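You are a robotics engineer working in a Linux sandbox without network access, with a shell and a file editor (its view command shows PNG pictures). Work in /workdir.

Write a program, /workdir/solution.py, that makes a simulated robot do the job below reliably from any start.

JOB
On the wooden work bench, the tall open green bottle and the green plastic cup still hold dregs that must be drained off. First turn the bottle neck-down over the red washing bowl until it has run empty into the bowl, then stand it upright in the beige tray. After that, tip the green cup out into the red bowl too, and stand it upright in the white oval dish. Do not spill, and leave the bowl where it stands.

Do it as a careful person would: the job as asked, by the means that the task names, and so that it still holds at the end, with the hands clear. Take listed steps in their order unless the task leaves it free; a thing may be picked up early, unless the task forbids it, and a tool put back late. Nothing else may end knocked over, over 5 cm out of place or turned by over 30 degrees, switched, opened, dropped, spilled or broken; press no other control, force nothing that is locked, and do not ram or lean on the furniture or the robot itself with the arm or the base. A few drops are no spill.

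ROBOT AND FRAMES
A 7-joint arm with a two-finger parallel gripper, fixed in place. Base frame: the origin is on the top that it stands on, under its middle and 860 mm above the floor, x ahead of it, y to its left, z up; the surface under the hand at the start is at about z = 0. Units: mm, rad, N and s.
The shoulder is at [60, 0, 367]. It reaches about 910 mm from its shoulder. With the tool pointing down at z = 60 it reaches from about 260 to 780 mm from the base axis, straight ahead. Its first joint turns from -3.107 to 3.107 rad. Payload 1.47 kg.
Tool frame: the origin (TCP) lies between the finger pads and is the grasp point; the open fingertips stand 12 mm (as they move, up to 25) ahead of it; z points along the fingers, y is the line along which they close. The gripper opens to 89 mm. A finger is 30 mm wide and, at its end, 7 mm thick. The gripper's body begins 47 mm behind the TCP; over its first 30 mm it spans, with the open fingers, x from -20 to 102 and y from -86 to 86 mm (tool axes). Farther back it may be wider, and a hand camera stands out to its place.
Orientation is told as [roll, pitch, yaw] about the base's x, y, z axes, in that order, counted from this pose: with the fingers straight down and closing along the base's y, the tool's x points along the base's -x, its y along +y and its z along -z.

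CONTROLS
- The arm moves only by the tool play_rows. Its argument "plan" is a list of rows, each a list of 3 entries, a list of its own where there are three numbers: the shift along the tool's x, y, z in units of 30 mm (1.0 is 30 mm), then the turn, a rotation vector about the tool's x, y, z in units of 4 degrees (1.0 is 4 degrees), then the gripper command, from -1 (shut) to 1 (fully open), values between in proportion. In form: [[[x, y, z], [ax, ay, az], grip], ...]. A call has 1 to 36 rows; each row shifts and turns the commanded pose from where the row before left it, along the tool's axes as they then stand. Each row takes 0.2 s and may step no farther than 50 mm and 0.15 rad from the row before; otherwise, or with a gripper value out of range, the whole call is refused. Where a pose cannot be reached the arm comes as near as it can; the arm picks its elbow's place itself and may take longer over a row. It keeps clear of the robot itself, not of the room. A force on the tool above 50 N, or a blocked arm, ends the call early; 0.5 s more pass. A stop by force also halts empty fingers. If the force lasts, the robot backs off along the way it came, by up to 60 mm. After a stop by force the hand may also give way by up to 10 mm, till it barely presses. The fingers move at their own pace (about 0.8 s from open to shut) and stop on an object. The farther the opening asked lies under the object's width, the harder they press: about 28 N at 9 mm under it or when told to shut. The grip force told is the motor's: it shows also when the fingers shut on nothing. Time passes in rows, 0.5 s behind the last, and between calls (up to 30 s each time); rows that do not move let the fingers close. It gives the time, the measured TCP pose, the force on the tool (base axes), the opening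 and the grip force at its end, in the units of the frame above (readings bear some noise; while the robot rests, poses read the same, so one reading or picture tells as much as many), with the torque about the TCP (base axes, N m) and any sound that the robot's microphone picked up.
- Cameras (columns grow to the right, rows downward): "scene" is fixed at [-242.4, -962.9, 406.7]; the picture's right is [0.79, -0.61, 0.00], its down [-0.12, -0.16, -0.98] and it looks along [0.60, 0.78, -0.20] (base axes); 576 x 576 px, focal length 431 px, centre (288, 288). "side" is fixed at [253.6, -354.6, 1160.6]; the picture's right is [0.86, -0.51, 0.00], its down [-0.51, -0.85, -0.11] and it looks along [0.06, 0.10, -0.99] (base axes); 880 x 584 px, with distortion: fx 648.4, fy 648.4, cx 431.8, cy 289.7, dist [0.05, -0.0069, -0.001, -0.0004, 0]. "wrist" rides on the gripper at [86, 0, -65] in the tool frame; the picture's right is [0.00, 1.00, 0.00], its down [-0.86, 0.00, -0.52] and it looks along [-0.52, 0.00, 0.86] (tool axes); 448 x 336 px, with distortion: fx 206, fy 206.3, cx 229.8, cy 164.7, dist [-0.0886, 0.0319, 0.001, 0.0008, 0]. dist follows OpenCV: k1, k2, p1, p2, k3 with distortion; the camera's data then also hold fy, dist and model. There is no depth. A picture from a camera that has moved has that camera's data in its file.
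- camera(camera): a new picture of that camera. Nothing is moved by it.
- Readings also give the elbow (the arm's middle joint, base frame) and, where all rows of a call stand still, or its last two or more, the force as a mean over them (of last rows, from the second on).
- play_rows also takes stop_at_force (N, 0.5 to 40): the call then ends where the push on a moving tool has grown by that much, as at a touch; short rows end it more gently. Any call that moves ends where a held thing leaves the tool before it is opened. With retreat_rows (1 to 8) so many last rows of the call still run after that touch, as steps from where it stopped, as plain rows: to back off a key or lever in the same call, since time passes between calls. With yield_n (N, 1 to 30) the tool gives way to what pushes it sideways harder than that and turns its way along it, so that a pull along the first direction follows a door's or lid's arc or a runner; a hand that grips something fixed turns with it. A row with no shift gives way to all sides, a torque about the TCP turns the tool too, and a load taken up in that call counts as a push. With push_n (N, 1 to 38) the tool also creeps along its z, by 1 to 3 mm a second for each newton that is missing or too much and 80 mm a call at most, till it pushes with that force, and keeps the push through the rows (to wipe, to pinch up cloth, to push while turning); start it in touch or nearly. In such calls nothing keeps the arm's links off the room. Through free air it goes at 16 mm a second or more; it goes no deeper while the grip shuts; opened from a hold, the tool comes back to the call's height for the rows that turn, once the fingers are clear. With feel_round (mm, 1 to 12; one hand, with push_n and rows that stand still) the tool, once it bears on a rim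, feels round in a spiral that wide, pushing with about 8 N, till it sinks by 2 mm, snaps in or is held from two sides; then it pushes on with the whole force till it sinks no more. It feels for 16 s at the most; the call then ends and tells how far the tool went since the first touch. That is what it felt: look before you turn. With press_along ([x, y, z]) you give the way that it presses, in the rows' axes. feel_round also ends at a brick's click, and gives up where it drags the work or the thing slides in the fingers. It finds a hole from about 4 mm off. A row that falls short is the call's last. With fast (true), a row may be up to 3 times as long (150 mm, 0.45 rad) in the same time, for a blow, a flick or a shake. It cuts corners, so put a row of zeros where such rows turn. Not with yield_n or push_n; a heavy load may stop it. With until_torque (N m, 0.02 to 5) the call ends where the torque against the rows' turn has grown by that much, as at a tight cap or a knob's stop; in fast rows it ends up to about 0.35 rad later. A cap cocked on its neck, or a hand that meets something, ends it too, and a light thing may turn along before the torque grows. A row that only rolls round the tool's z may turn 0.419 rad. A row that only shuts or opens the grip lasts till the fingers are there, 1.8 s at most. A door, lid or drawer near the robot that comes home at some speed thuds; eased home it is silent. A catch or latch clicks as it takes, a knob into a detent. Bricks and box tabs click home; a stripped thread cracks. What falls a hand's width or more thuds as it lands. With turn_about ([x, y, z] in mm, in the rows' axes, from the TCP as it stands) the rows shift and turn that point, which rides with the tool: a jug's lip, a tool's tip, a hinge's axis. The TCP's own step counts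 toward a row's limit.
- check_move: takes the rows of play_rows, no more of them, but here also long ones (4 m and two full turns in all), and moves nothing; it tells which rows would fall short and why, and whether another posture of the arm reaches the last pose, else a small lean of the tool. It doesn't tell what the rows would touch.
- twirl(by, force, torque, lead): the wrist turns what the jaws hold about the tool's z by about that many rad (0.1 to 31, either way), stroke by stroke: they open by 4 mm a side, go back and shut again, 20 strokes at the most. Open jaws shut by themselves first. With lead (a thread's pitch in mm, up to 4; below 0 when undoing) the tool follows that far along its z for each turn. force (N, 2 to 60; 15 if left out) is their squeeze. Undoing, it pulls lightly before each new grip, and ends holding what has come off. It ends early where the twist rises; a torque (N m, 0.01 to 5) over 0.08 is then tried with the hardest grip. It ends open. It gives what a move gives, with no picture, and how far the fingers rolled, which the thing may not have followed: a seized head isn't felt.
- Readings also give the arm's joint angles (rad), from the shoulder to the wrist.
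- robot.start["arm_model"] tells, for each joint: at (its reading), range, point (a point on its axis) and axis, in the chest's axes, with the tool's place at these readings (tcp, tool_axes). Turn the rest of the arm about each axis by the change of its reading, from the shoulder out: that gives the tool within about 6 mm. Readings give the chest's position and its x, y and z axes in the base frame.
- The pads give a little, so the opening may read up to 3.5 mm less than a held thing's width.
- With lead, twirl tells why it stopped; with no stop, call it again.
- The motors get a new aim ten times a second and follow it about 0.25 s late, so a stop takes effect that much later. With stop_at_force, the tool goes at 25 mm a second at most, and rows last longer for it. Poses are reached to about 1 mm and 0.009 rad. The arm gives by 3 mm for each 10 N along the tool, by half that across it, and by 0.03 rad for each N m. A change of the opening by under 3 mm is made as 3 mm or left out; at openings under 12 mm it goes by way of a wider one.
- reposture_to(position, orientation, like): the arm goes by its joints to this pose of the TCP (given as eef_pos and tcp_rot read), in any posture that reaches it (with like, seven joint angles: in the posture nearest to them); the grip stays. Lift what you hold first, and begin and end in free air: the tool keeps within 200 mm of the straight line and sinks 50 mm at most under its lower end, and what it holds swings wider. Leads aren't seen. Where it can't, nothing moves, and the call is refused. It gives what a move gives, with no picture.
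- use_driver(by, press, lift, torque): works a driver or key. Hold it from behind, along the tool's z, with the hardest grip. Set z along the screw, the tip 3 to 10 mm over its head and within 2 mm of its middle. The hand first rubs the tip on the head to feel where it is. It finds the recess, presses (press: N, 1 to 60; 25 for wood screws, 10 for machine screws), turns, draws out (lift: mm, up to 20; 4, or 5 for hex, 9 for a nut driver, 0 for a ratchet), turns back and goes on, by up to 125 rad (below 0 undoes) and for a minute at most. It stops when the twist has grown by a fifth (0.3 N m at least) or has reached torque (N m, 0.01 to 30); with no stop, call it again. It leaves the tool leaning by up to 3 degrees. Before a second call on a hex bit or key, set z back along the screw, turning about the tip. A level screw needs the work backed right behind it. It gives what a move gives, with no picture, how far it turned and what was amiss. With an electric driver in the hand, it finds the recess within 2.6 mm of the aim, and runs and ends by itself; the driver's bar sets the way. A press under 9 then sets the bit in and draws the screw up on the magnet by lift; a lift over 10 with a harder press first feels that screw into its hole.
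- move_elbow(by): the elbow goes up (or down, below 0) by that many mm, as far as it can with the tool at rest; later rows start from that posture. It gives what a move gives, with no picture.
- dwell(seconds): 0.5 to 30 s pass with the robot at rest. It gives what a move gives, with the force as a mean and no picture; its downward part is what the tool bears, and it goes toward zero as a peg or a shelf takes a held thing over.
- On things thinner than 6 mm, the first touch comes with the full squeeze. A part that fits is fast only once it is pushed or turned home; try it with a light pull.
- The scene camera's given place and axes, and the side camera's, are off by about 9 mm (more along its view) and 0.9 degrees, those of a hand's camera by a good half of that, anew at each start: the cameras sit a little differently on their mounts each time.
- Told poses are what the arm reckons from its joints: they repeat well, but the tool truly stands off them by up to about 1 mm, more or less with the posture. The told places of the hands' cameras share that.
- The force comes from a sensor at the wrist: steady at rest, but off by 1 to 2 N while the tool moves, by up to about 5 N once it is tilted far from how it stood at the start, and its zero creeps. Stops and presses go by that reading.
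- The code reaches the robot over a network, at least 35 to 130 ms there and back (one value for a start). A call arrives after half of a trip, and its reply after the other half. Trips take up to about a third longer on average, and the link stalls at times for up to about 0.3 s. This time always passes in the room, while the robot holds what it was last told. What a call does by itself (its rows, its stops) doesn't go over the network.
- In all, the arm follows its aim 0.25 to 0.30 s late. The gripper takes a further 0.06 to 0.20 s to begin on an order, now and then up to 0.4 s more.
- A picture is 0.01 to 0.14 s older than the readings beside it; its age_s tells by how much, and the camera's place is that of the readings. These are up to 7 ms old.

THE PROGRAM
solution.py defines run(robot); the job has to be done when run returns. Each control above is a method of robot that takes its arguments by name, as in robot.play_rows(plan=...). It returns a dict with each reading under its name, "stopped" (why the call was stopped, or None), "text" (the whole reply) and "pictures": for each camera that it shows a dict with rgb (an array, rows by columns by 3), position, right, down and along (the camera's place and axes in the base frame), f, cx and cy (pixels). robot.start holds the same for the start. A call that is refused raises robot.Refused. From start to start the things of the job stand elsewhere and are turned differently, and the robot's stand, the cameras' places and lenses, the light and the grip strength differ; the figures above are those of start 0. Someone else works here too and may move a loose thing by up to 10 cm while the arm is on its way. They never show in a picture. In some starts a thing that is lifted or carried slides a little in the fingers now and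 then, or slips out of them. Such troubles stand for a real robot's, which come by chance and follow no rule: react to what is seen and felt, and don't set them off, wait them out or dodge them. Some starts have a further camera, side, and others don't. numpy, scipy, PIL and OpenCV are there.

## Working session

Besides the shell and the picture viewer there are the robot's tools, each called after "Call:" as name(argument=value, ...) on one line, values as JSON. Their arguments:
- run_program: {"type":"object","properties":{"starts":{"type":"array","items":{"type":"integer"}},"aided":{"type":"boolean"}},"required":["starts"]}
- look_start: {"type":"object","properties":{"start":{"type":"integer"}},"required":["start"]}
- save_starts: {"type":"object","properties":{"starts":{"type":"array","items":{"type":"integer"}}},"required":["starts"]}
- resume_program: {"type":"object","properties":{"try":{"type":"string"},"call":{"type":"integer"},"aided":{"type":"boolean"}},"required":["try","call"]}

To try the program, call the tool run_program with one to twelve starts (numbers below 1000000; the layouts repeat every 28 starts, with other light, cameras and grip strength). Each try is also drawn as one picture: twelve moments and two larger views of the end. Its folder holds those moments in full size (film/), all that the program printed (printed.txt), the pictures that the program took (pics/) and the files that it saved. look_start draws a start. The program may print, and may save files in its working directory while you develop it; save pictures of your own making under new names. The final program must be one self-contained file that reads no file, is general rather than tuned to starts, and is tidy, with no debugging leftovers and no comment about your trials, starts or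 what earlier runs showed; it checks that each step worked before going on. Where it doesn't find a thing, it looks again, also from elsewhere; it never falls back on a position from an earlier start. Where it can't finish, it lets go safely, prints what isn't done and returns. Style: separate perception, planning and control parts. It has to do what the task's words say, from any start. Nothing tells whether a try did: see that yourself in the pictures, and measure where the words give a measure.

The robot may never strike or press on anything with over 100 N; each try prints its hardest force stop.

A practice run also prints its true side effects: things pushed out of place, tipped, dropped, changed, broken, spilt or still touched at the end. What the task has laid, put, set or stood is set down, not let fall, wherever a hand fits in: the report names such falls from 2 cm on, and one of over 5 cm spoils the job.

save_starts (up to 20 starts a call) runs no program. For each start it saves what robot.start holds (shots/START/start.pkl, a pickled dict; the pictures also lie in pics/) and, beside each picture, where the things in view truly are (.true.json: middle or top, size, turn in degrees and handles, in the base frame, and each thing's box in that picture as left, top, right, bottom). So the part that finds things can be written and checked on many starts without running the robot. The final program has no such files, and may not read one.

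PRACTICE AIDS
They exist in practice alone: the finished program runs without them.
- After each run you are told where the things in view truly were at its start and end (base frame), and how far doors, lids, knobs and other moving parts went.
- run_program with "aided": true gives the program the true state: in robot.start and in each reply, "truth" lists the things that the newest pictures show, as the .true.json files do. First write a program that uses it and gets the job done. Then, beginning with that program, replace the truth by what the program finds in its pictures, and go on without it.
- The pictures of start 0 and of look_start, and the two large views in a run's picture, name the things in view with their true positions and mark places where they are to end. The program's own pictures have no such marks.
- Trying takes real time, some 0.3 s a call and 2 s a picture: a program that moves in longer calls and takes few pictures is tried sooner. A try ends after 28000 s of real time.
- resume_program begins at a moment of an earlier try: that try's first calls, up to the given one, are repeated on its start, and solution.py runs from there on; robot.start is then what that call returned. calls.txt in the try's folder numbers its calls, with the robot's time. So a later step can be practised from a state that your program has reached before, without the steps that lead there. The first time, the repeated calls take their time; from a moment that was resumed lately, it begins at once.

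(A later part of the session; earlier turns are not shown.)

```bash
cd /workdir; cat parts/1_geometry.py parts/2_shapes.py parts/3_arm.py
```

```text
"""Drain the green bottle and the green cup into the red bowl, then put each in its place.

Parts: geometry, shapes, the arm's model, perception, planning, control and the job itself.
Lengths are in mm, angles in rad, and poses are 4 x 4 matrices in the base frame.
"""
import contextlib
import itertools
from dataclasses import dataclass, field, replace

import cv2
import numpy as np
from scipy import ndimage, optimize
from scipy.spatial.transform import Rotation


class Trouble(Exception):
    """A step could not be done."""


# ======================================================================================
# Geometry
# ======================================================================================

UP = np.array([0.0, 0.0, 1.0])
FINGERS_DOWN = np.diag([-1.0, 1.0, -1.0])


def transform(rotation=np.eye(3), position=np.zeros(3)):
    """Poses from rotations and positions; leading axes broadcast."""
    rotation, position = np.asarray(rotation, float), np.asarray(position, float)
    poses = np.zeros(np.broadcast_shapes(rotation.shape[:-2], position.shape[:-1]) + (4, 4))
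    poses[..., :3, :3], poses[..., :3, 3], poses[..., 3, 3] = rotation, position, 1.0
    return poses


def inverse(poses):
    back = np.swapaxes(poses[..., :3, :3], -1, -2)
    return transform(back, -(back @ poses[..., :3, 3:])[..., 0])


def apply(poses, points):
    """Points (n x 3) carried by one or many poses."""
    return points @ np.swapaxes(poses[..., :3, :3], -1, -2) + poses[..., None, :3, 3]


def shifted(poses, offset):
    return transform(position=offset) @ poses


def turn(axis, angle):
    """Rotations about the coordinate axis of that number."""
    cos, sin = np.cos(angle), np.sin(angle)
    i, j = (axis + 1) % 3, (axis + 2) % 3
    out = np.zeros(np.shape(angle) + (3, 3))
    out[..., axis, axis] = 1.0
    out[..., i, i], out[..., i, j], out[..., j, i], out[..., j, j] = cos, -sin, sin, cos
    return out


def rotation_vector(rotations):
    r = rotations
    axis = 0.5 * np.stack([r[..., 2, 1] - r[..., 1, 2], r[..., 0, 2] - r[..., 2, 0],
                           r[..., 1, 0] - r[..., 0, 1]], -1)
    sin = np.linalg.norm(axis, axis=-1, keepdims=True)
    cos = 0.5 * (np.trace(r, axis1=-2, axis2=-1)[..., None] - 1.0)
    return axis * np.arctan2(sin, cos) / np.maximum(sin, 1e-9)


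def nudged(pose, change):
    """The pose after a shift (3 numbers) and a turn (3 numbers) in its own axes."""
    return pose @ transform(cv2.Rodrigues(np.array(change[3:], float))[0], change[:3])


def blend(first, last, part):
    """The pose that lies this part of the way from one pose to another."""
    step = inverse(first) @ last
    return nudged(first, part * np.r_[step[:3, 3], rotation_vector(step[:3, :3])])


def gap(first, last):
    """Distance and angle between poses."""
    step = inverse(first) @ last
    return (np.linalg.norm(step[..., :3, 3], axis=-1),
            np.linalg.norm(rotation_vector(step[..., :3, :3]), axis=-1))


def unit(vectors):
    return vectors / np.maximum(np.linalg.norm(vectors, axis=-1, keepdims=True), 1e-9)


def wrap(angle, period=2 * np.pi):
    return (angle + period / 2) % period - period / 2


def bearing(vectors):
    return np.arctan2(vectors[..., 1], vectors[..., 0])


def heading(angle):
    return np.stack([np.cos(angle), np.sin(angle), np.zeros(np.shape(angle))], -1)


def lean(poses):
    """Angle between a pose's z axis and the vertical."""
    return np.arccos(np.clip(poses[..., 2, 2], -1.0, 1.0))


def standing(x, y, yaw, z=0.0):
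    return transform(turn(2, yaw), np.stack(np.broadcast_arrays(x, y, z), -1))


def combinations(*choices):
    """One array for each list of choices, together holding all their combinations."""
    return [grid.ravel() for grid in np.meshgrid(*choices, indexing="ij")]


# ======================================================================================
# Shapes of the things
# ======================================================================================

@dataclass(frozen=True)
class Shape:
    """A thing in its own frame: origin under its middle, x along its length, z up."""
    colour: str
    rings: tuple        # sections (z, half length, half width, squareness), from the bottom up
    probes: tuple       # where its colour is to be seen or not: (ring, growth, weight)
    blocks: tuple       # its room: (half length, half width, corner radius, height)
    balls: tuple = ()   # its room when carried: (x, y, z, radius)
    floor: float = 0.0  # height at which something stands in it
    waists: tuple = ()  # rings that part it into convex pieces
    error: float = 0.5  # how far its outline may lie off these rings
    label: tuple = (0.0, 0.0)  # heights between which it may show white

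    @property
    def height(self):
        return self.rings[-1][0]

    @property
    def round(self):
        return all(length == width for _, length, width, _ in self.rings)

    def ring(self, index, count=48, grow=0.0):
        z, length, width, squareness = self.rings[index]
        x, y, _ = heading(np.arange(count) * 2 * np.pi / count).T
        scale = (np.abs(x) ** squareness + np.abs(y) ** squareness) ** (-1 / squareness)
        return np.c_[(length + grow) * x * scale, (width + grow) * y * scale, np.full(count, z)]

    def on_label(self, points):
        return (points[:, 2] > self.label[0]) & (points[:, 2] < self.label[1])

    def pieces(self):
        """Points on each of its convex pieces."""
        cuts = (0, *self.waists, len(self.rings) - 1)
        return [np.concatenate([self.ring(index) for index in range(first, last + 1)])
                for first, last in itertools.pairwise(cuts)]


SHAPES = {
    "bowl": Shape("red", rings=((0, 81.5, 81.5, 2), (79, 116, 116, 2)),
                  probes=((1, -12, 1.0), (1, 14, -0.6)), blocks=((117, 117, 117, 82),)),
    "bottle": Shape("green",
                    rings=((0, 40, 31, 2.7), (5, 43, 34, 2.7), (165, 43, 34, 2.7),
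                           (180, 37.5, 29, 2.7), (200, 27.5, 23.3, 2.4), (218, 18.7, 18.2, 2.1),
                           (227, 14.5, 14.5, 2), (245, 14.5, 14.5, 2)),
                    probes=((1, -12, 0.3), (3, -10, 0.3), (4, -9, 0.2), (6, -6, 0.2)),
                    blocks=((44, 35, 26, 185), (35, 28, 24, 215), (19, 19, 19, 264)),
                    balls=((23, 14, 16, 22), (23, -14, 16, 22), (-23, 14, 16, 22), (-23, -14, 16, 22),
                           (0, 0, 55, 45), (0, 0, 90, 45), (0, 0, 125, 45), (0, 0, 160, 44),
                           (0, 0, 200, 31), (0, 0, 236, 20)),
                    waists=(6,), label=(25.0, 165.0)),
    "cup": Shape("green",
                 rings=((0, 27.3, 27.3, 2), (66, 33.3, 33.3, 2), (68.5, 35.7, 35.7, 2), (70, 35.7, 35.7, 2)),
                 probes=((0, -5, 0.4), (3, -6, 0.6), (3, 12, -0.5)),
                 blocks=((36, 36, 36, 71),),
                 balls=((0, 0, 25, 33), (16, 16, 60, 16), (16, -16, 60, 16), (-16, 16, 60, 16),
                        (-16, -16, 60, 16), (0, 0, 48, 35)),
                 waists=(1,), error=0.8),
    "dish": Shape("white", rings=((30, 30, 20, 2), (51, 70.4, 50.8, 2)),
                  probes=((1, -8, 0.7), (1, -30, 0.3), (1, 10, -0.9)),
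                  blocks=((71, 51, 48, 54),), floor=33.0),
    "tray": Shape("rim", rings=((0, 104, 64, 14), (35, 110.7, 70.8, 14)),
                  probes=((1, 0, 1.3), (1, -20, -0.8)), blocks=((114, 74, 15, 36),), floor=5.0,
                  error=2.0),
}
DESTINATIONS = {"bottle": "tray", "cup": "dish"}
TALLEST = 275.0  # nothing on the bench stands higher


@dataclass
class Scene:
    """What is known of the bench and the things on it."""
    along: np.ndarray = None  # along the bench, from the robot towards the things
    back: np.ndarray = None   # towards the wall
    wall_known: bool = False  # if not, the wall may lie on either side
    things: dict = field(default_factory=dict)  # name: pose
    clutter: object = None    # everything else on the bench

    def place(self, along, back, z=0.0):
        along, back, z = (np.asarray(part, float)[..., None] for part in (along, back, z))
        return along * self.along + back * self.back + z * UP


# ======================================================================================
# The arm's model
# ======================================================================================

SHOULDER = np.array([60.0, 0.0, 367.0])
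HAND_CAMERA = transform(np.array([[0, 1, 0], [-0.856, 0, -0.517], [-0.517, 0, 0.856]]).T,
                        [86.0, 0.0, -65.0])
FINGERS_SIDEWAYS = np.array([[0.0, 0.0, 1.0], [0.0, -1.0, 0.0], [1.0, 0.0, 0.0]])
FULL_OPENING = 89.0
HAND = 7

# Capsules (link, end, end, radius). Links 1 to 6 are given in the base frame with all joints
# at zero, the hand in the tool frame.
CAPSULES = [
    (1, (60, 0, 310), (60, 68, 320), 49), (1, (60, 68, 367), (60, 68, 367), 49),
    (2, (60, 68, 420), (60, 68, 485), 49), (2, (60, 10, 490), (60, 0, 560), 48),
    (3, (70, 5, 600), (112, 22, 660), 48),
    (4, (112, -60, 660), (35, -60, 735), 49), (4, (35, -5, 735), (35, 0, 810), 47),
    (5, (35, 0, 850), (35, -44, 915), 45), (5, (35, -48, 958), (35, -48, 1002), 45),
    (6, (35, 16, 1002), (-36, 0, 1000), 49), (6, (0, 0, 1030), (-41, 0, 1045), 43),
    (6, (-41, 0, 1085), (-41, 0, 1085), 42),
    (HAND, (0, -17, -130), (0, -17, -97), 40), (HAND, (0, 17, -130), (0, 17, -97), 40),
    (HAND, (0, -32, -68), (0, 32, -68), 25), (HAND, (-38, 0, -110), (-38, 0, -88), 27),
    (HAND, (45, 0, -113), (68, 0, -98), 12), (HAND, (93, 0, -77), (93, 0, -77), 21),
    (HAND, (0, -66, -63), (0, -66, -63), 23), (HAND, (0, 66, -63), (0, 66, -63), 23),
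    (HAND, (0, -53, -36), (0, -46, 2), 17), (HAND, (0, 53, -36), (0, 46, 2), 17),
]
# The stand: the plate's corners, and upright posts (x, y, radius, height).
PLATE = np.array([[-138.0, -138.0, 0.0], [142.0, 218.0, 102.0]])
COLUMN = (60.0, 0.0, 56.0, 300.0)
MAST = (-100.0, 170.0, 40.0, 1200.0)


class Arm:
    """Kinematics and a ball model of the arm, for many postures at once."""

    def __init__(self, start):
        model = start["arm_model"]
        chest = np.array(start["chest position"]).round()
        tool = transform(Rotation.from_matrix(np.array(model["tool_axes"]).T).as_matrix(),
                         chest + model["tcp"])
        undo, twists = np.eye(4), []
        for angle, point, axis in zip(model["at"], model["point"], model["axis"]):
            point = apply(undo, (chest + point)[None])[0]
            axis = undo[:3, :3] @ unit(np.array(axis))
            twist = np.zeros((4, 4))
            twist[:3, :3], twist[:3, 3] = np.cross(np.eye(3), axis), np.cross(point, axis)
            twists.append(twist)
            undo = self._spin(twist, np.array(-angle)) @ undo
        self.twists, self.tool_at_zero = np.array(twists), undo @ tool
        self.axes = self.twists[:, [2, 0, 1], [1, 2, 0]]
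        self.points = np.cross(self.axes, self.twists[:, :3, 3])
        self.range = np.array(model["range"])
        self.limits = self.range + [0.07, -0.07]
        self.limits[3] = 0.62, 3.0  # the elbow neither stretched nor quite folded
        balls = []
        for link, first, last, radius in CAPSULES:
            count = 1 + int(np.ceil(np.linalg.norm(np.subtract(last, first)) / (1.1 * radius)))
            balls += [(link, *centre, radius) for centre in np.linspace(first, last, count)]
        balls = np.array(balls)
        self.links, self.centres, self.radii = balls[:, 0].astype(int), balls[:, 1:4], balls[:, 4]

    @staticmethod
    def _spin(twist, angles):
        angles = angles[..., None, None]
        return np.eye(4) + np.sin(angles) * twist + (1 - np.cos(angles)) * (twist @ twist)

    def frames(self, joints):
        """Poses of links 1 to 6 (against the zero posture) and of the tool."""
        frames = [self._spin(self.twists[0], joints[..., 0])]
        for i in range(1, 7):
            frames.append(frames[-1] @ self._spin(self.twists[i], joints[..., i]))
        frames[-1] = frames[-1] @ self.tool_at_zero
        return frames

    def tool(self, joints):
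        return self.frames(joints)[-1]

    def balls(self, joints):
        return np.concatenate([apply(frame, self.centres[self.links == i + 1])
                               for i, frame in enumerate(self.frames(joints))], -2)

    def _error(self, tool, goals):
        spin = rotation_vector(goals[..., :3, :3] @ np.swapaxes(tool[..., :3, :3], -1, -2))
        return np.concatenate([(goals[..., :3, 3] - tool[..., :3, 3]) / 400.0, spin], -1)

    def step(self, joints, goals, damping=1e-4):
        """The least change of the joints that takes the tool to nearby goals."""
        frames = self.frames(joints)
        carriers = np.stack([frames[0]] + frames[:-1], -3)
        axes = (carriers[..., :3, :3] @ self.axes[..., None])[..., 0]
        points = (carriers[..., :3, :3] @ self.points[..., None])[..., 0] + carriers[..., :3, 3]
        levers = frames[-1][..., None, :3, 3] - points
        columns = np.concatenate([np.cross(axes, levers) / 400.0, axes], -1)
        square = np.swapaxes(columns, -1, -2) @ columns + damping * np.eye(6)
        return (columns @ np.linalg.solve(square, self._error(frames[-1], goals)[..., None]))[..., 0]

    def reaches(self, joints, goals):
        return np.abs(self._error(self.tool(joints), goals)).max(-1) < 0.003

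    def solve(self, joints, goals, rounds=30):
        """Postures for the goals, from these first guesses, and which of them succeeded."""
        for _ in range(rounds):
            step = self.step(joints, goals, 3e-3)
            step *= np.minimum(1.0, 0.5 / (np.abs(step).max(-1, keepdims=True) + 1e-9))
            joints = np.clip(joints + step, *self.limits.T)
        return joints, self.reaches(joints, goals)

    def guesses(self, goals, random):
        """Random elbow-up postures that face the goals."""
        joints = random.uniform([-1.3, -0.7, -0.5, 1.0, -3.0, -1.4, -3.0],
                                [1.3, 1.1, 0.5, 2.6, 3.0, 2.2, 3.0], (len(goals), 7))
        joints[:, 2] -= joints[:, 0]
        joints[:, 0] += bearing(goals[:, :3, 3] - SHOULDER)
        return np.clip(joints, *self.limits.T)

    def slack(self, joints):
        """How far the joint nearest to a limit is from it."""
        return np.minimum(joints - self.limits[:, 0], self.limits[:, 1] - joints).min(-1)
```

```bash
cd /workdir; sed -n 1,300p parts/4_perception.py
```

```text
# ======================================================================================
# Perception
# ======================================================================================

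CAMERAS = ("wrist", "scene", "side")
WOOD = np.array([0.19, -0.33, 4.9])  # log red / green, log blue / green, log brightness
BALL = 1.08 * unit(np.array([way for way in itertools.product((-1, 0, 1), repeat=3) if any(way)]))


def ramp(value, low, high):
    return np.clip((value - low) / (high - low), 0.0, 1.0)


def sample(image, pixels, outside=0.0):
    """Values of an image at pixel places (rows x columns x 2)."""
    pixels = np.clip(pixels, -100, 5000).astype(np.float32)
    return cv2.remap(image, pixels[..., 0], pixels[..., 1], cv2.INTER_LINEAR,
                     borderValue=(outside,) * 3)


def corners(xs, ys, zs):
    return np.array(list(itertools.product(xs, ys, zs)), float)


class View:
    """One picture, freed of its lens distortion, and where the robot itself is in it."""

    def __init__(self, camera, picture, body):
        self.camera, self.body = camera, body
        axes = np.array([picture[name] for name in ("right", "down", "along")], float).T
        self.told = transform(Rotation.from_matrix(axes).as_matrix(), picture["position"])
        self.pose = self.told
        self.focal = np.array([picture["f"], picture.get("fy", picture["f"])], float)
        self.centre = np.array([picture["cx"], picture["cy"]], float) - 0.5
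        lens = np.r_[np.c_[np.diag(self.focal), self.centre], [UP]]
        rgb = np.asarray(picture["rgb"], np.float32)
        self.size = rgb.shape[1::-1]
        maps = cv2.initUndistortRectifyMap(lens, np.array(picture.get("dist", [0.0] * 5), float),
                                           None, lens, self.size, cv2.CV_32FC1)
        self.rgb = cv2.remap(rgb, *maps, cv2.INTER_CUBIC, borderMode=cv2.BORDER_REPLICATE).clip(0, 255)
        self.blank = ((np.minimum(*maps) < 1) | (maps[0] > self.size[0] - 2)
                      | (maps[1] > self.size[1] - (16 if camera == "wrist" else 2)))
        logs = np.log(cv2.GaussianBlur(self.rgb, (0, 0), 0.6) + 4.0)
        self.tones = np.dstack([logs[..., 0] - logs[..., 1], logs[..., 2] - logs[..., 1], logs.mean(-1)])
        self.rate_colours(WOOD)

    def rate_colours(self, wood):
        """Rates every pixel for each colour, given how the bench's wood comes out."""
        red, blue, light = np.moveaxis(self.tones - wood + [*WOOD[:2], 0.0], -1, 0).astype(np.float32)
        brown = (ramp(red, 0.06, 0.11) * ramp(red, 0.45, 0.35) * ramp(blue, -0.85, -0.7)
                 * ramp(blue + red, 0.1, 0.0) * ramp(light, -1.7, -1.3))
        ridge = cv2.morphologyEx(light, cv2.MORPH_TOPHAT, np.ones((7, 7), np.uint8))
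        self.colours = {
            "wood": brown * ramp(red - blue, 0.3, 0.44),
            "beige": brown * ramp(red - blue, 0.22, 0.32),
            "rim": brown * ramp(red - blue, 0.22, 0.32) * ramp(ridge, 0.04, 0.14),
            "green": ramp(red, 0.02, -0.15) * ramp(blue, -0.08, -0.22),
            "red": ramp(red, 0.35, 0.55) * ramp(blue, -0.75, -0.55),
            "white": (ramp(red - blue, 0.32, 0.16) * ramp(red, -0.12, -0.04) * ramp(light, -0.6, -0.2)),
        }

    def project(self, points):
        """Pixel places and depths of points."""
        local = (points - self.pose[:3, 3]) @ self.pose[:3, :3]
        depth = local[..., 2]
        pixels = local[..., :2] / np.maximum(depth, 1.0)[..., None] * self.focal + self.centre
        return np.where(depth[..., None] > 1.0, pixels, -1e4), depth

    def depth_map(self, pieces, margin=2):
        """Rough depth of the nearest of these convex pieces at each pixel."""
        depths = np.full(self.size[::-1], 1e5, np.float32)
        drawn = [self.project(piece) for piece in pieces]
        for pixels, depth in sorted(drawn, key=lambda part: -part[1].mean()):
            if (depth > 5.0).sum() >= 3:
                hull = cv2.convexHull(np.clip(pixels[depth > 5.0], -9e3, 9e3).round().astype(np.int32))
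                cv2.fillConvexPoly(depths, hull, float(max(depth.mean(), 1.0)))
        depths[self.blank] = 0.0
        return cv2.erode(depths, np.ones((2 * margin + 1,) * 2, np.uint8))

    def look_up(self, image, points, cover):
        """Values at points (rows x columns x 3), and whether nothing in `cover` hides them."""
        pixels, depth = self.project(points)
        return sample(image, pixels), sample(cover, pixels) > np.maximum(depth - 15.0, 1.0)

    def line_bearings(self):
        """How much straight edge runs each way (in degrees, 0 to 179), if taken to be level."""
        grey = self.rgb.mean(-1).astype(np.uint8)
        lines = cv2.createLineSegmentDetector().detect(grey)[0].reshape(-1, 2, 2)
        rays = np.dstack([(lines - self.centre) / self.focal, np.ones((len(lines), 2))])
        planes = np.cross(rays[:, 0], rays[:, 1]) @ self.pose[:3, :3].T
        lengths, slant = np.linalg.norm(planes, axis=1), np.abs(unit(planes)[:, 2])
        degrees = np.degrees(bearing(planes) + np.pi / 2).round().astype(int) % 180
        counts = np.bincount(degrees, lengths * ((slant > 0.1) & (slant < 0.97) & (lengths > 0.04)), 180)
        return ndimage.gaussian_filter1d(counts, 1.5, mode="wrap")


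def robot_pieces(arm, joints, opening, from_hand):
    """Convex pieces that cover the robot, as the hand's camera or another one sees it."""
    pieces = [corners(*PLATE.T)]
    pieces += [corners((x - r, x + r), (y - r, y + r), (z, z + 100))
               for x, y, r, top in (COLUMN, MAST) for z in np.arange(100, top, 100)]
    pieces += [centre + radius * BALL for centre, radius, link in
               zip(arm.balls(joints), arm.radii, arm.links) if link < (6 if from_hand else HAND + 1)]
    if from_hand:
        half = opening / 2
        for side in (-1, 1):
            finger = np.r_[corners((-16, 17), (half - 2, half + 10), (27 - 0.146 * opening,)),
                           corners((-16, 17), (half - 2, half + 18), (-28,))]
            knuckle = corners((-16, 20), (half - 2, 0.5 * half + 55), (-30, -60))
            pieces += [apply(arm.tool(joints), piece * [1, side, 1]) for piece in (finger, knuckle)]
    return pieces


def outline(view, shape, pose):
    """Points on a thing's outline (in its own frame) and the outward directions in the picture."""
    points, normals = [], []
    pieces = [shape.ring(-1)] if shape.colour == "rim" else shape.pieces()
    hulls = []
    for piece in pieces:
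        pixels, depth = view.project(apply(pose, piece))
        piece, pixels = piece[depth > 20.0], pixels[depth > 20.0]
        if len(piece) < 12:
            continue
        order = cv2.convexHull(pixels.astype(np.float32), returnPoints=False)[:, 0]
        order = np.r_[order, order[0]]
        steps = np.diff(pixels[order], axis=0)
        length = np.r_[0.0, np.cumsum(np.linalg.norm(steps, axis=1) + 1e-9)]
        stops = np.arange(1.0, length[-1], max(3.0, length[-1] / 140))
        points.append(np.stack([np.interp(stops, length, part) for part in piece[order].T], -1))
        normals.append(unit(steps[np.searchsorted(length, stops) - 1] @ [[0, -1], [1, 0]]))
        hulls.append((pixels[order[:-1]], unit(steps @ [[0, -1], [1, 0]])))
    points, normals = np.concatenate(points + [np.zeros((0, 3))]), np.concatenate(normals + [np.zeros((0, 2))])
    pixels = view.project(apply(pose, points))[0]
    outer = np.ones(len(points), bool)
    for starts, sides in hulls:
        outer &= (pixels @ sides.T - (starts * sides).sum(-1)).max(-1) > -0.05
    return points[outer], normals[outer]


@dataclass
class Edges:
    """Where the edges of one thing were found in one view."""
    points: np.ndarray    # of its outline, in the thing's frame
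    normals: np.ndarray
    pixels: np.ndarray
    strength: np.ndarray  # 0 where no edge was found

    def misses(self, view, pose):
        """By how many pixels each edge lies outside the outline."""
        return ((self.pixels - view.project(apply(pose, self.points))[0]) * self.normals).sum(1)


def find_edges(view, name, pose, cover, reach, imprint=None):
    """Seeks the thing's edges across its expected outline, up to `reach` mm from it.

    An imprint (points, normals, misses) from an earlier picture stands in for the outline.
    """
    shape = SHAPES[name]
    points, normals, *known = imprint or outline(view, shape, pose)
    pixels, depth = view.project(apply(pose, points))
    bias = known[0] if known else np.zeros(len(points))
    if len(points):
        seen = sample(cover, pixels[None])[0] > depth - 15.0
        points, normals, pixels, depth, bias = (part[seen] for part in (points, normals, pixels, depth, bias))
    if not len(points):
        return Edges(points, normals, pixels, depth)
    scale = view.focal[0] / np.median(depth)
    span = float(np.clip(reach * scale, 2.0, 40.0))
    offsets = np.arange(-np.ceil(span) - 5, np.ceil(span) + 5.1, 0.5)
    lines = pixels[:, None] + (bias[:, None] + offsets)[..., None] * normals[:, None]
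    hidden = ndimage.maximum_filter1d(sample(cover, lines) < depth[:, None] - 15.0, 5, axis=1)
    if shape.colour == "rim":
        light = sample(view.tones, lines)[..., 2]
        width = int(np.clip(12.0 * scale, 4, 10))
        sharp = light - 0.5 * (np.roll(light, width, 1) + np.roll(light, -width, 1))
        sharp = np.minimum(sharp, 2.5 * (light - np.maximum(np.roll(light, width, 1),
                                                            np.roll(light, -width, 1))) + 0.04)
        strength = ramp(sharp, 0.02, 0.08) * sample(view.colours["beige"], lines)
    else:
        colour = np.maximum(sample(view.colours[shape.colour], lines),
                            shape.on_label(points)[:, None] * sample(view.colours["white"], lines))
        mean = ndimage.uniform_filter1d(colour, 5, axis=1)
        strength = ramp(np.roll(mean, 4, 1) - np.roll(mean, -4, 1), 0.15, 0.55)
        rgb = sample(view.rgb, lines)
        sharp = np.linalg.norm(np.roll(rgb, 1, 1) - np.roll(rgb, -1, 1), axis=-1)
    strength = strength * ~hidden * (np.abs(offsets) <= span)
    peaks = (sharp >= np.roll(sharp, 1, 1)) & (sharp > np.roll(sharp, -1, 1))
    merit = peaks * strength * np.sqrt(np.abs(sharp)) * np.exp(-0.8 * (offsets / span) ** 2)
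    rows, best = np.arange(len(points)), np.clip(merit.argmax(1), 1, len(offsets) - 2)
    before, at, after = (sharp[rows, best + step] for step in (-1, 0, 1))
    fine = np.clip(0.5 * (after - before) / np.maximum(2 * at - before - after, 1e-6), -1, 1)
    return Edges(points, normals, pixels + (offsets[best] + 0.5 * fine)[:, None] * normals,
                 (peaks * strength)[rows, best])


@dataclass
class Belief:
    """Poses of the things, mounting errors of the cameras, and their joint uncertainty."""
    poses: dict
    covariance: np.ndarray

    KEYS = CAMERAS + tuple(SHAPES)

    @classmethod
    def slot(cls, key):
        return slice(6 * cls.KEYS.index(key), 6 * cls.KEYS.index(key) + 6)

    @classmethod
    def initial(cls):
        belief = cls({}, np.eye(6 * len(cls.KEYS)))
        for camera in CAMERAS:
            scale = 0.55 if camera == "wrist" else 1.0
            belief = belief.assuming(camera, np.eye(4), scale * np.array([6, 6, 9, 0.011, 0.011, 0.011]))
        return belief

    def assuming(self, key, pose, spread):
        """The same belief, but for a fresh guess at one pose (spread: per axis, or a covariance)."""
        covariance, slot = self.covariance.copy(), self.slot(key)
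        covariance[slot], covariance[:, slot] = 0.0, 0.0
        covariance[slot, slot] = np.diag(np.square(spread)) if np.ndim(spread) == 1 else spread
        return Belief({**self.poses, key: pose}, covariance)

    def loosened(self, key, spread):
        covariance = self.covariance.copy()
        covariance[self.slot(key), self.slot(key)] += np.diag(np.square(spread))
        return Belief(self.poses, covariance)

    def without(self, name):
        poses = {key: pose for key, pose in self.poses.items() if key != name}
        return Belief(poses, self.assuming(name, None, np.ones(6)).covariance)

    def aim(self, views):
        for view in views:
            view.pose = view.told @ self.poses[view.camera]

    def cover(self, view, but=None):
        """Depth map of all that may hide a thing."""
        return view.depth_map(view.body + [
            apply(self.poses[name], piece) for name in SHAPES if name in self.poses and name != but
            for piece in SHAPES[name].pieces()])

    def fitted(self, views, names, reaches, imprint=None):
        """The belief after matching outlines, and for each thing (share matched, points seen)."""
        self.aim(views)
        covers = {(view, name): self.cover(view, name) for view in views for name in names}
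        prior, change = np.linalg.inv(self.covariance), np.zeros(len(self.covariance))
        belief = self
        for reach in reaches:
            edges = {(view, name): find_edges(view, name, belief.poses[name], cover, reach,
                                              imprint if view.camera == "wrist" else None)
                     for (view, name), cover in covers.items()}
            for slack in (reach / 2, reach / 4, reach / 8):
                weight, pull, tally = belief._evidence(edges, slack)
                change = change + np.linalg.solve(prior + weight, pull - prior @ change)
                belief = Belief({key: nudged(pose, change[self.slot(key)])
                                 for key, pose in self.poses.items()}, np.linalg.inv(prior + weight))
                belief.aim(views)
        return belief, {name: (tally[name][0] / max(tally[name][1], 1), tally[name][1]) for name in names}

    def _evidence(self, edges, slack):
        """Normal equations for moving the outlines onto the edges."""
        weight, pull = np.zeros_like(self.covariance), np.zeros(len(self.covariance))
        tally = {name: np.zeros(2) for _, name in edges}
        for (view, name), found in edges.items():
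            if not len(found.points):
                continue
            placed = inverse(view.pose) @ self.poses[name]
            local = apply(placed, found.points)
            depth = np.maximum(local[:, 2:], 10.0)
            miss = found.misses(view, self.poses[name])
            across = found.normals * view.focal / depth
            slope = np.c_[across, -(across * local[:, :2]).sum(1) / depth[:, 0]]
            own = slope @ placed[:3, :3]
            rows = np.zeros((len(miss), len(pull)))
            rows[:, self.slot(view.camera)] = -np.c_[slope, np.cross(local, slope)]
            rows[:, self.slot(name)] = np.c_[own, np.cross(found.points, own)]
            scale = view.focal[0] / depth[:, 0]
            noise = np.hypot(0.4, scale * SHAPES[name].error)
            agreement = found.strength / (1 + (miss / (1.5 * noise + slack * scale)) ** 2) ** 2
            trust = agreement / noise ** 2 * min(0.5, 20.0 / len(miss))
            weight += rows.T @ (rows * trust[:, None])
            pull += rows.T @ (miss * trust)
            matched = found.strength * (np.abs(miss) < 1.0 + 1.5 * noise)
            tally[name] += matched.sum(), np.where(SHAPES[name].on_label(found.points), matched, 1.0).sum()
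        return weight, pull, tally


def candidates(views, belief, name, middle, radius, count=3, cell=4.0):
    """Standing poses near a place at which the views show the thing's colour in its shape."""
    shape = SHAPES[name]
    belief.aim(views)
    axis = np.arange(-radius - 130.0, radius + 131.0, cell)
    xs, ys = np.meshgrid(middle[0] + axis, middle[1] + axis)
    covers = [belief.cover(view, name) for view in views]
    yaws = [0.0] if shape.round or name == "bottle" else np.arange(0, np.pi, np.pi / 30)
    scores, levels = np.zeros((len(yaws),) + xs.shape, np.float32), {}
    for index, grow, weight in shape.probes:
        if index not in levels:
            points = np.dstack([xs, ys, np.full(xs.shape, shape.rings[index][0] + middle[2])])
            total, seen = 0.0, 0.3
```

```bash
cd /workdir; sed -n 301,560p parts/4_perception.py
```

```text
            for view, cover in zip(views, covers):
                value, visible = view.look_up(view.colours[shape.colour], points, cover)
                total, seen = total + value * visible, seen + visible
            levels[index] = cv2.GaussianBlur((total / seen).astype(np.float32), (0, 0), 0.7)
        for score, yaw in zip(scores, yaws):
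            ring = (shape.ring(index, 120, grow) @ turn(2, yaw).T / cell).round().astype(int)
            half = np.abs(ring[:, :2]).max()
            kernel = np.zeros((2 * half + 1,) * 2, np.float32)
            np.add.at(kernel, (half + ring[:, 1], half + ring[:, 0]), weight / len(ring))
            score += cv2.filter2D(levels[index], -1, kernel, borderType=cv2.BORDER_CONSTANT)
    best, poses = scores.max(0) * (np.hypot(xs - middle[0], ys - middle[1]) < radius), []
    while len(poses) < count and best.max() > 0.12:
        at = np.unravel_index(best.argmax(), best.shape)
        poses.append(standing(xs[at], ys[at], yaws[scores[:, at[0], at[1]].argmax()], middle[2]))
        best[np.hypot(xs - xs[at], ys - ys[at]) < 45.0] = 0.0
    return poses


class Clutter:
    """All else that stands on the bench: what is left after carving out each clear line of sight."""

    CELL = 7.0
    LOW = np.array([-350.0, -350.0, 0.0])
    LEVELS = np.arange(3.0, 430.0, CELL)

    def __init__(self, views, belief, scene):
        self.axes = np.array([scene.along, scene.back, UP])
        along, back = np.meshgrid(np.arange(self.LOW[0], 1250, self.CELL),
                                  np.arange(self.LOW[1], 560, self.CELL), indexing="ij")
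        self.ground = scene.place(along, back, self.LEVELS[0])
        belief.aim(views)
        wooden, seen = 0.0, 1.0
        for view in views:
            wood, visible = view.look_up(view.colours["wood"], self.ground[70:180], belief.cover(view))
            wooden, seen = wooden + (wood * visible).sum(0), seen + visible.sum(0)
        self.front = back[0][(back[0] < -30) & (wooden / seen < 0.55)].max(initial=self.LOW[1])
        unknown = back > self.front + 25.0
        for name, pose in scene.things.items():
            unknown &= block_distance(self.ground, pose, SHAPES[name].blocks[0]) > 12.0
        flat = self.ground[..., :2]
        unknown &= ((flat < PLATE[0, :2] - 25) | (flat > PLATE[1, :2] + 25)).any(-1)
        self.solid = unknown[..., None] & (self.LEVELS < TALLEST)
        self.carve(views, belief)

    def carve(self, views, belief):
        belief.aim(views)
        sights = [self._sight(view, belief) for view in views]
        self.solid[self._free(sights, self.ground, 0.0)] = False
        left = self.solid[..., 0].copy()
        columns = self.ground[left][:, None] + (self.LEVELS[self.LEVELS < TALLEST, None] - 3.0) * UP
        free = np.concatenate([self._free(sights, part, 0.5 * self.CELL)
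                               for part in np.array_split(columns, 4)])
        self.solid[left, :free.shape[1]] &= np.logical_and.accumulate(~free, axis=1)
        self.field = (self.CELL * ndimage.distance_transform_edt(~self.solid)).astype(np.float32)

    @staticmethod
    def _sight(view, belief):
        """For each pixel, how deep it lies in wood or in a known thing, and how far off that is."""
        clear = cv2.medianBlur(view.colours["wood"], 3) > 0.35
        depths = np.full(clear.shape, 1e5, np.float32)
        for name, shape in SHAPES.items():
            if name in belief.poses and shape.colour != "rim":
                own = view.depth_map([apply(belief.poses[name], piece) for piece in shape.pieces()], 1)
                colour = view.colours[shape.colour] + (name == "bottle") * view.colours["white"]
                shown = (cv2.dilate(colour, np.ones((5, 5), np.uint8)) > 0.5) & (own < 1e5) & ~clear
                clear, depths = clear | shown, np.where(shown, own, depths)
        clear &= view.depth_map(view.body, 0) > 250.0
        return view, cv2.distanceTransform(clear.astype(np.uint8), cv2.DIST_L2, 5), depths

    @staticmethod
    def _free(sights, points, radius):
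        free = np.zeros(points.shape[:-1], bool)
        for view, inside, depths in sights:
            pixels, depth = view.project(points)
            needed = 1.5 + radius * view.focal[0] / np.maximum(depth, 1.0)
            free |= (sample(inside, pixels) > needed) & (depth < sample(depths, pixels))
        return free

    def distance(self, points):
        cells = ((points @ self.axes.T - self.LOW) / self.CELL + 0.5).astype(int)
        cells = np.clip(cells, 0, np.array(self.field.shape) - 1)
        near = self.field[cells[..., 0], cells[..., 1], cells[..., 2]] - 0.5 * self.CELL
        return np.maximum(near, points[..., 2] - TALLEST)


class Observer:
    """Keeps the scene up to date from pictures."""

    STANDING = np.array([25.0, 25.0, 0.7, 0.002, 0.002, 0.5])
    SETTLED = np.array([4.0, 4.0, 2.0, 0.03, 0.03, 0.08])
    DRIFT = np.array([1.5, 1.5, 0.1, 0.0005, 0.0005, 0.015])
    SLIDES = {"bottle": np.array([4.5, 0.5, 3.0, 0.008, 0.06, 0.008]),  # in the tool's axes
              "cup": np.array([4.5, 0.5, 3.0, 0.008, 0.03, 0.008])}
    GOOD_MATCH = 0.55
    FEWEST_POINTS = 25

    def __init__(self, arm):
        self.arm, self.scene, self.belief = arm, Scene(), Belief.initial()
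        self.wood = dict.fromkeys(CAMERAS, WOOD)
        self.imprint = self.imprint_mount = None
        self.matches = {}

    def view(self, camera, picture, joints, opening):
        view = View(camera, picture, robot_pieces(self.arm, joints, opening, camera == "wrist"))
        if self.scene.wall_known:
            self._balance(view)
        return view

    def _tones(self, view, backs):
        """Tones of the bench's level in a strip."""
        points = self.scene.place(*np.meshgrid(np.arange(100.0, 950.0, 8.0), backs))
        tones, visible = view.look_up(view.tones, points, view.depth_map(view.body))
        return tones[visible]

    def _balance(self, view, backs=np.arange(-50.0, 200.0, 8.0)):
        """Takes the bench's wood as the measure of the camera's colours."""
        tones = self._tones(view, backs)
        tones = tones[(np.abs(tones[:, :2] - WOOD[:2] - [0.04, -0.1]) < [0.18, 0.3]).all(1)]
        if len(tones) > 150:
            self.wood[view.camera] = np.median(tones, 0)
        view.rate_colours(self.wood[view.camera])

    def find_bench(self, views):
        """The bench runs as most straight edges do, and from the robot towards the bowl."""
        counts = sum(view.line_bearings() for view in views)
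        ways = np.argmax(counts[:90] + counts[90:]) + 90 * np.arange(4)
        if self.locate("bowl", views, np.array([200.0, 0.0, 0.0]), 900.0):
            merit = heading(np.radians(ways)) @ self.scene.things["bowl"][:3, 3]
        else:
            merit = counts[ways % 180] * np.cos(np.radians(ways))
        self.scene.along = heading(np.radians(ways[np.argmax(merit)]))
        self.scene.back = np.cross(UP, self.scene.along)

    def find_wall(self, views):
        """The robot stands near the bench's front edge, so the wood goes on towards the wall."""
        wooden, seen = np.zeros(2), np.full(2, 200.0)
        for view in views:
            self._balance(view, np.arange(-50.0, 51.0, 5.0))
            for index, side in enumerate((1, -1)):
                tones = self._tones(view, side * np.arange(130.0, 240.0, 8.0)) - self.wood[view.camera]
                weight = 1.0 if view.camera == "scene" else 4.0
                wooden[index] += weight * (np.abs(tones[:, 0] - tones[:, 1]) < 0.09).sum()
                seen[index] += weight * len(tones)
        self.shares = wooden / seen
        if np.argmax(wooden / seen):
            self.scene.back = -self.scene.back
        self.scene.wall_known = True
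        for view in views:
            self._balance(view)

    def _adopt(self, belief):
        self.belief = belief
        self.scene.things = {name: belief.poses[name] for name in SHAPES if name in belief.poses}

    def locate(self, name, views, middle, radius, least_share=GOOD_MATCH):
        """Seeks a thing afresh within a radius of a place, on the bench or in its destination."""
        guesses = candidates(views, self.belief, name, middle * [1, 1, 0], radius)
        base = self.scene.things.get(DESTINATIONS.get(name))
        if base is not None and np.linalg.norm((base[:3, 3] - middle)[:2]) < radius:
            shape = SHAPES[DESTINATIONS[name]]
            guesses = candidates(views, self.belief, name, base[:3, 3] + shape.floor * UP,
                                 shape.blocks[0][0] - 25.0, 1) + guesses
        best, most = None, 0.0
        for guess in guesses:
            for yaw in np.arange(4 if name == "bottle" else 1) * np.pi / 4:
                belief = self.belief.assuming(name, guess @ standing(0, 0, yaw), self.STANDING)
                belief, matches = belief.fitted(views, [name], (25.0, 12.0, 6.0, 4.0))
                share, count = matches[name]
                if share > least_share and count >= self.FEWEST_POINTS and share ** 3 * count > most:
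                    best, most = belief, share ** 3 * count
            if most and name == "bottle":
                break
        if best:
            self._adopt(best)
        return best is not None

    def survey(self, views):
        """Finds all the things, and maps the rest. Tells which were not found."""
        self._adopt(Belief.initial())
        for name in SHAPES:
            self.locate(name, views, self.scene.place(520.0, 80.0), 560.0)
        belief = Belief.initial()
        for name, pose in self.scene.things.items():
            belief = belief.assuming(name, pose, self.STANDING)
        belief, self.matches = belief.fitted(views, list(self.scene.things), (25.0, 12.0, 6.0, 4.0))
        self._adopt(belief)
        self.scene.clutter = Clutter(views, self.belief, self.scene)
        return [name for name in SHAPES if name not in self.scene.things]

    def follow(self, name, views):
        """Checks a standing thing. Tells how far it has moved, or None if it is not to be found."""
        before = self.belief.poses[name]
        belief, matches = self.belief.loosened(name, self.DRIFT).fitted(views, [name], (10.0, 6.0, 4.0))
        share, count = self.matches[name] = matches[name]
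        if count < self.FEWEST_POINTS:
            return 0.0
        if share > 0.75 or not self.locate(name, views, before[:3, 3], 150.0, max(share + 0.2, 0.65)):
            if share < 0.35:
                return None
            if share > self.GOOD_MATCH:
                self._adopt(belief)
        return self.shift(name, before)

    def shift(self, name, before):
        """How far a thing's outline lies from where it did at that pose."""
        now, shape = self.belief.poses[name], SHAPES[name]
        twist = abs(wrap(bearing(now[:3, 0]) - bearing(before[:3, 0]), np.pi)) * (not shape.round)
        return np.linalg.norm(now[:2, 3] - before[:2, 3]) + 0.5 * twist * shape.blocks[0][0]

    def note_grip(self, name, view, tool, grip):
        """Takes an imprint of the held thing's outline in the hand camera's picture."""
        self.belief.aim([view])
        edges = find_edges(view, name, tool @ grip, view.depth_map(view.body), 6.0)
        kept = edges.strength > 0.5
        self.imprint = edges.points[kept], edges.normals[kept], edges.misses(view, tool @ grip)[kept]
        self.imprint_mount = self.belief.poses["wrist"]

    def in_hand(self, name, views, tool, grip):
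        """The held thing's pose in the tool frame: `grip`, unless the views show that it has slid."""
        back = inverse(grip)
        motions = np.block([[back[:3, :3], np.cross(back[:3, 3], back[:3, :3].T).T],
                            [np.zeros((3, 3)), back[:3, :3]]])
        spread = motions @ np.diag(np.square(self.SLIDES[name])) @ motions.T
        spread[5, 5] += 0.04 ** 2
        belief = self.belief.assuming("wrist", self.imprint_mount, np.full(6, 1e-4))
        belief, matches = belief.assuming(name, tool @ grip, spread).fitted(
            views, [name], (24.0, 14.0, 8.0, 4.0), self.imprint)
        share, count = self.matches[name] = matches[name]
        ends = np.outer([0.0, SHAPES[name].height], UP)
        slide = np.linalg.norm(apply(belief.poses[name], ends) - apply(tool @ grip, ends), axis=1).max()
        self.slide = slide
        if slide > 3.0 and share > self.GOOD_MATCH and count >= 2 * self.FEWEST_POINTS:
            grip = inverse(tool) @ belief.poses[name]
        self.expect(name, tool @ grip)
        return grip

    def sights(self, name, view, tool, held, path):
        """At which poses of a path the hand camera would see most of a thing, past what the hand holds."""
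        cover = view.depth_map(view.body + [apply(tool @ held.pose, piece) for piece in SHAPES[held.name].pieces()])
        cover[cover > 220.0] = 1e5
        rims = apply(tool @ inverse(path) @ self.scene.things[name], SHAPES[name].ring(-1))
        return view.look_up(cover, rims, cover)[1].mean(1) > 0.55

    def expect(self, name, pose):
        """Notes where the hand holds a thing, or has left it."""
        self._adopt(self.belief.assuming(name, pose, self.SETTLED))
```

```bash
cd /workdir; cat parts/5_space.py
```

```text
# ======================================================================================
# Planning: free space and ways through it
# ======================================================================================

LEAST_ROOM = 8.0
AMPLE_ROOM = 40.0


@dataclass(frozen=True)
class Held:
    """A thing in the hand, with its pose in the tool frame."""
    name: str
    pose: np.ndarray


def carried_balls(name, poses):
    balls = np.array(SHAPES[name].balls, float)
    return apply(poses, balls[:, :3]), balls[:, 3]


def block_distance(points, pose, block):
    """Signed distance from an upright block with rounded corners."""
    length, width, corner, height = block
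    dx, dy = points[..., 0] - pose[0, 3], points[..., 1] - pose[1, 3]
    x = np.abs(dx * pose[0, 0] + dy * pose[1, 0]) - (length - corner)
    y = np.abs(dx * pose[0, 1] + dy * pose[1, 1]) - (width - corner)
    beside = np.hypot(np.maximum(x, 0), np.maximum(y, 0)) + np.minimum(np.maximum(x, y), 0) - corner
    above = points[..., 2] - pose[2, 3] - height
    return (np.hypot(np.maximum(beside, 0), np.maximum(above, 0))
            + np.minimum(np.maximum(beside, above), 0))


class Space:
    """Tells how much room the arm, and what it carries, has in a posture."""

    def __init__(self, arm, scene):
        self.arm, self.scene = arm, scene
        middle, half = PLATE.mean(0), (PLATE[1] - PLATE[0]) / 2
        self.stand = [(standing(middle[0], middle[1], 0.0), (half[0], half[1], 0.0, PLATE[1, 2]))]
        self.stand += [(standing(x, y, 0.0), (r, r, r, top)) for x, y, r, top in (COLUMN, MAST)]
        self.outer = arm.links >= 3
        self.hand = arm.links[self.outer] == HAND
        first, second = arm.links[:, None], arm.links[None]
        camera = (second == HAND) & (arm.centres[None, :, 0] > 60)
        self.pairs = np.nonzero((second - first >= 3) | (camera & (first == 5)))

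    @contextlib.contextmanager
    def supposing(self, name, pose):
        """For a while, has the thing stand at that pose, or nowhere."""
        things = self.scene.things
        self.scene.things = {key: value for key, value in {**things, name: pose}.items() if value is not None}
        try:
            yield
        finally:
            self.scene.things = things

    def _back_limit(self):
        """The wall and its shelves begin somewhere behind the things."""
        depths = [pose[:3, 3] @ self.scene.back for pose in self.scene.things.values()]
        return float(np.clip(max(depths, default=0.0) + 150.0, 320.0, 390.0))

    def _from_room(self, points, bench=True):
        scene = self.scene
        back = points @ scene.back if scene.wall_known else np.abs(points @ scene.back)
        distances = [self._back_limit() + AMPLE_ROOM / 2 - back, back + 620.0,
                     points @ scene.along + 320.0, 1020.0 - points[..., 2]]
        distances += [points[..., 2] + 5.0] * bench
        distances += [block_distance(points, pose, block) for pose, block in self.stand]
        distances.append(scene.clutter.distance(points) if scene.clutter
                         else points[..., 2] - TALLEST)
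        return np.minimum.reduce(distances)

    def _from_things(self, points, names):
        return np.minimum.reduce([np.full(points.shape[:-1], np.inf)] + [
            block_distance(points, self.scene.things[name], block)
            for name in names for block in SHAPES[name].blocks])

    def distance(self, points, bench=True):
        return np.minimum(self._from_room(points, bench), self._from_things(points, self.scene.things))

    def rooms(self, joints, touched=None, carried=None, grips=None):
        """Clearance of each ball. The hand may touch one thing, or carry one at the poses `grips`."""
        arm = self.arm
        balls = arm.balls(joints)
        others = [name for name in self.scene.things if name not in (touched, carried)]
        points, radii = balls[..., self.outer, :], arm.radii[self.outer]
        distance = np.minimum(self._from_room(points), self._from_things(points, others))
        if touched in self.scene.things:
            distance[..., ~self.hand] = np.minimum(
                distance[..., ~self.hand], self._from_things(points[..., ~self.hand, :], [touched]))
        apart = self._between(balls, balls) - arm.radii[:, None] - arm.radii
        rooms = [distance - radii, apart[..., self.pairs[0], self.pairs[1]].min(-1, keepdims=True)]
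        if carried:
            points, radii = carried_balls(carried, arm.tool(joints) @ grips)
            inner = arm.links < 6
            own = (self._between(points, balls[..., inner, :]) - arm.radii[inner]).min(-1)
            rooms.append(np.minimum.reduce([self._from_room(points), self._from_things(points, others), own])
                         - radii)
        return np.concatenate(rooms, -1)

    def room(self, joints, touched=None, carried=None, grips=None):
        return self.rooms(joints, touched, carried, grips).min(-1)

    @staticmethod
    def _between(first, second):
        first, second = first.astype(np.float32), second.astype(np.float32)
        squares = (first ** 2).sum(-1)[..., None] + (second ** 2).sum(-1)[..., None, :]
        return np.sqrt(np.maximum(squares - 2 * first @ np.swapaxes(second, -1, -2), 0))


def tightness(room):
    """Cost of having little room."""
    return 4.0 * np.maximum(1.0 - room / AMPLE_ROOM, 0.0) ** 2


def joint_distance(first, second):
    return np.linalg.norm((first - second) * [1.0, 1.2, 0.8, 1.0, 0.5, 0.5, 0.3], axis=-1)


class Router:
    """Finds ways between postures, as straight lines in joint space."""

    def __init__(self, space, random):
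        self.space, self.arm, self.random = space, space.arm, random

    def route(self, first, last, held=None):
        """Postures to pass through, or None. What is held stays about upright."""
        def rooms(joints):
            if held is None:
                return self.space.rooms(joints)
            upright = lean(self.arm.tool(joints) @ held.pose) < max(0.3, first_lean + 0.1)
            return np.where(upright[:, None], self.space.rooms(joints, None, held.name, held.pose), -100.0)

        def clear(starts, ends):
            starts, ends = (np.array(part) for part in np.broadcast_arrays(starts, ends))
            counts = 2 + np.ceil(joint_distance(starts, ends) / 0.045).astype(int)
            good = np.ones(len(starts), bool)
            for stride in (6, 1):
                line, step = np.nonzero(good[:, None] & (
                    np.arange(0, counts.max(initial=0), stride) < counts[:, None]))
                part = (step * stride / (counts[line] - 1))[:, None]
                joints = starts[line] + part * (ends[line] - starts[line])
                need = np.minimum(*(own - 3.0 + 40.0 * joint_distance(joints, end)[:, None]
                                    for end, own in tips))
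                good[line[(rooms(joints) < np.minimum(need, margin)).any(-1)]] = False
            return good

        first_lean = 0.0 if held is None else lean(self.arm.tool(first) @ held.pose)
        tips = [(end, rooms(end[None])) for end in (first, last)]
        for margin, spread in ((30.0, 0.5), (30.0, 0.9), (22.0, 0.9), (15.0, 1.4)):
            if clear(first[None], last[None])[0]:
                return [last]
            vias = self._vias(first, last, spread, held)
            vias = vias[rooms(vias).min(-1) > margin + 10.0]
            vias = vias[np.argsort(joint_distance(first, vias) + joint_distance(vias, last))[:160]]
            early, late = clear(first, vias), clear(vias, last)
            if (early & late).any():
                return [vias[np.argmax(early & late)], last]
            i, j = combinations(np.nonzero(early)[0], np.nonzero(late)[0])
            length = (joint_distance(first, vias[i]) + joint_distance(vias[i], vias[j])
                      + joint_distance(vias[j], last))
            order = np.argsort(length)[:200]
            good = order[clear(vias[i[order]], vias[j[order]])]
            if len(good):
                return [vias[i[good[0]]], vias[j[good[0]]], last]
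        return None

    def _vias(self, first, last, spread, held, count=900):
        """Random postures between two, and postures with the tool raised above either."""
        part = np.clip(self.random.uniform(-0.25, 1.25, (count, 1)), 0.0, 1.0)
        line = first + part * (last - first)
        scatter = spread * self.random.uniform(0.1, 1.0, (count, 1))
        vias = np.clip(line + scatter * self.random.normal(size=(count, 7)), *self.arm.limits.T)
        goals = shifted(self.arm.tool(line), [0, 0, 130] + 90 * self.random.normal(size=(count, 3)))
        if held is not None:
            axes = (goals @ held.pose)[:, :3, 2]
            righting = unit(np.cross(axes, UP)) * np.arccos(np.clip(axes[:, 2:], -1, 1))
            goals[:, :3, :3] = Rotation.from_rotvec(righting).as_matrix() @ goals[:, :3, :3]
        raised, reached = self.arm.solve(0.7 * line + 0.3 * vias, goals, 15)
        return raised[reached] if held is not None else np.r_[vias[::2], raised[reached]]

    def to_view(self, joints, target, eye, spin=None):
        """A route to a posture in which the hand camera sees the target from near `eye`."""
        count = 1200
        eyes = eye + self.random.normal(size=(count, 3)) * self.random.uniform(5, 70, (count, 1))
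        along = unit(target - eyes)
        spins = self.random.uniform(-np.pi, np.pi, count)
        right = unit(np.cross(along, heading(spins)))
        cameras = np.stack([right, np.cross(along, right), along], -1) @ turn(0, -0.17)
        goals = transform(cameras, eyes) @ inverse(HAND_CAMERA)
        guesses = self.arm.guesses(goals, self.random)
        guesses[::2] = joints
        postures, reached = self.arm.solve(guesses, goals)
        room = self.space.room(postures)
        cost = (np.linalg.norm(eyes - eye, axis=1) / 60.0 + 0.5 * joint_distance(joints, postures)
                + 2.0 * tightness(room) + 3.0 * np.maximum(0.25 - self.arm.slack(postures), 0))
        if spin is not None:
            cost += 0.8 * np.abs(wrap(spins - spin))
        usable = np.nonzero(reached & (room > 25.0))[0]
        for index in usable[np.argsort(cost[usable])[:4]]:
            route = self.route(joints, postures[index])
            if route:
                return route
        return None
```

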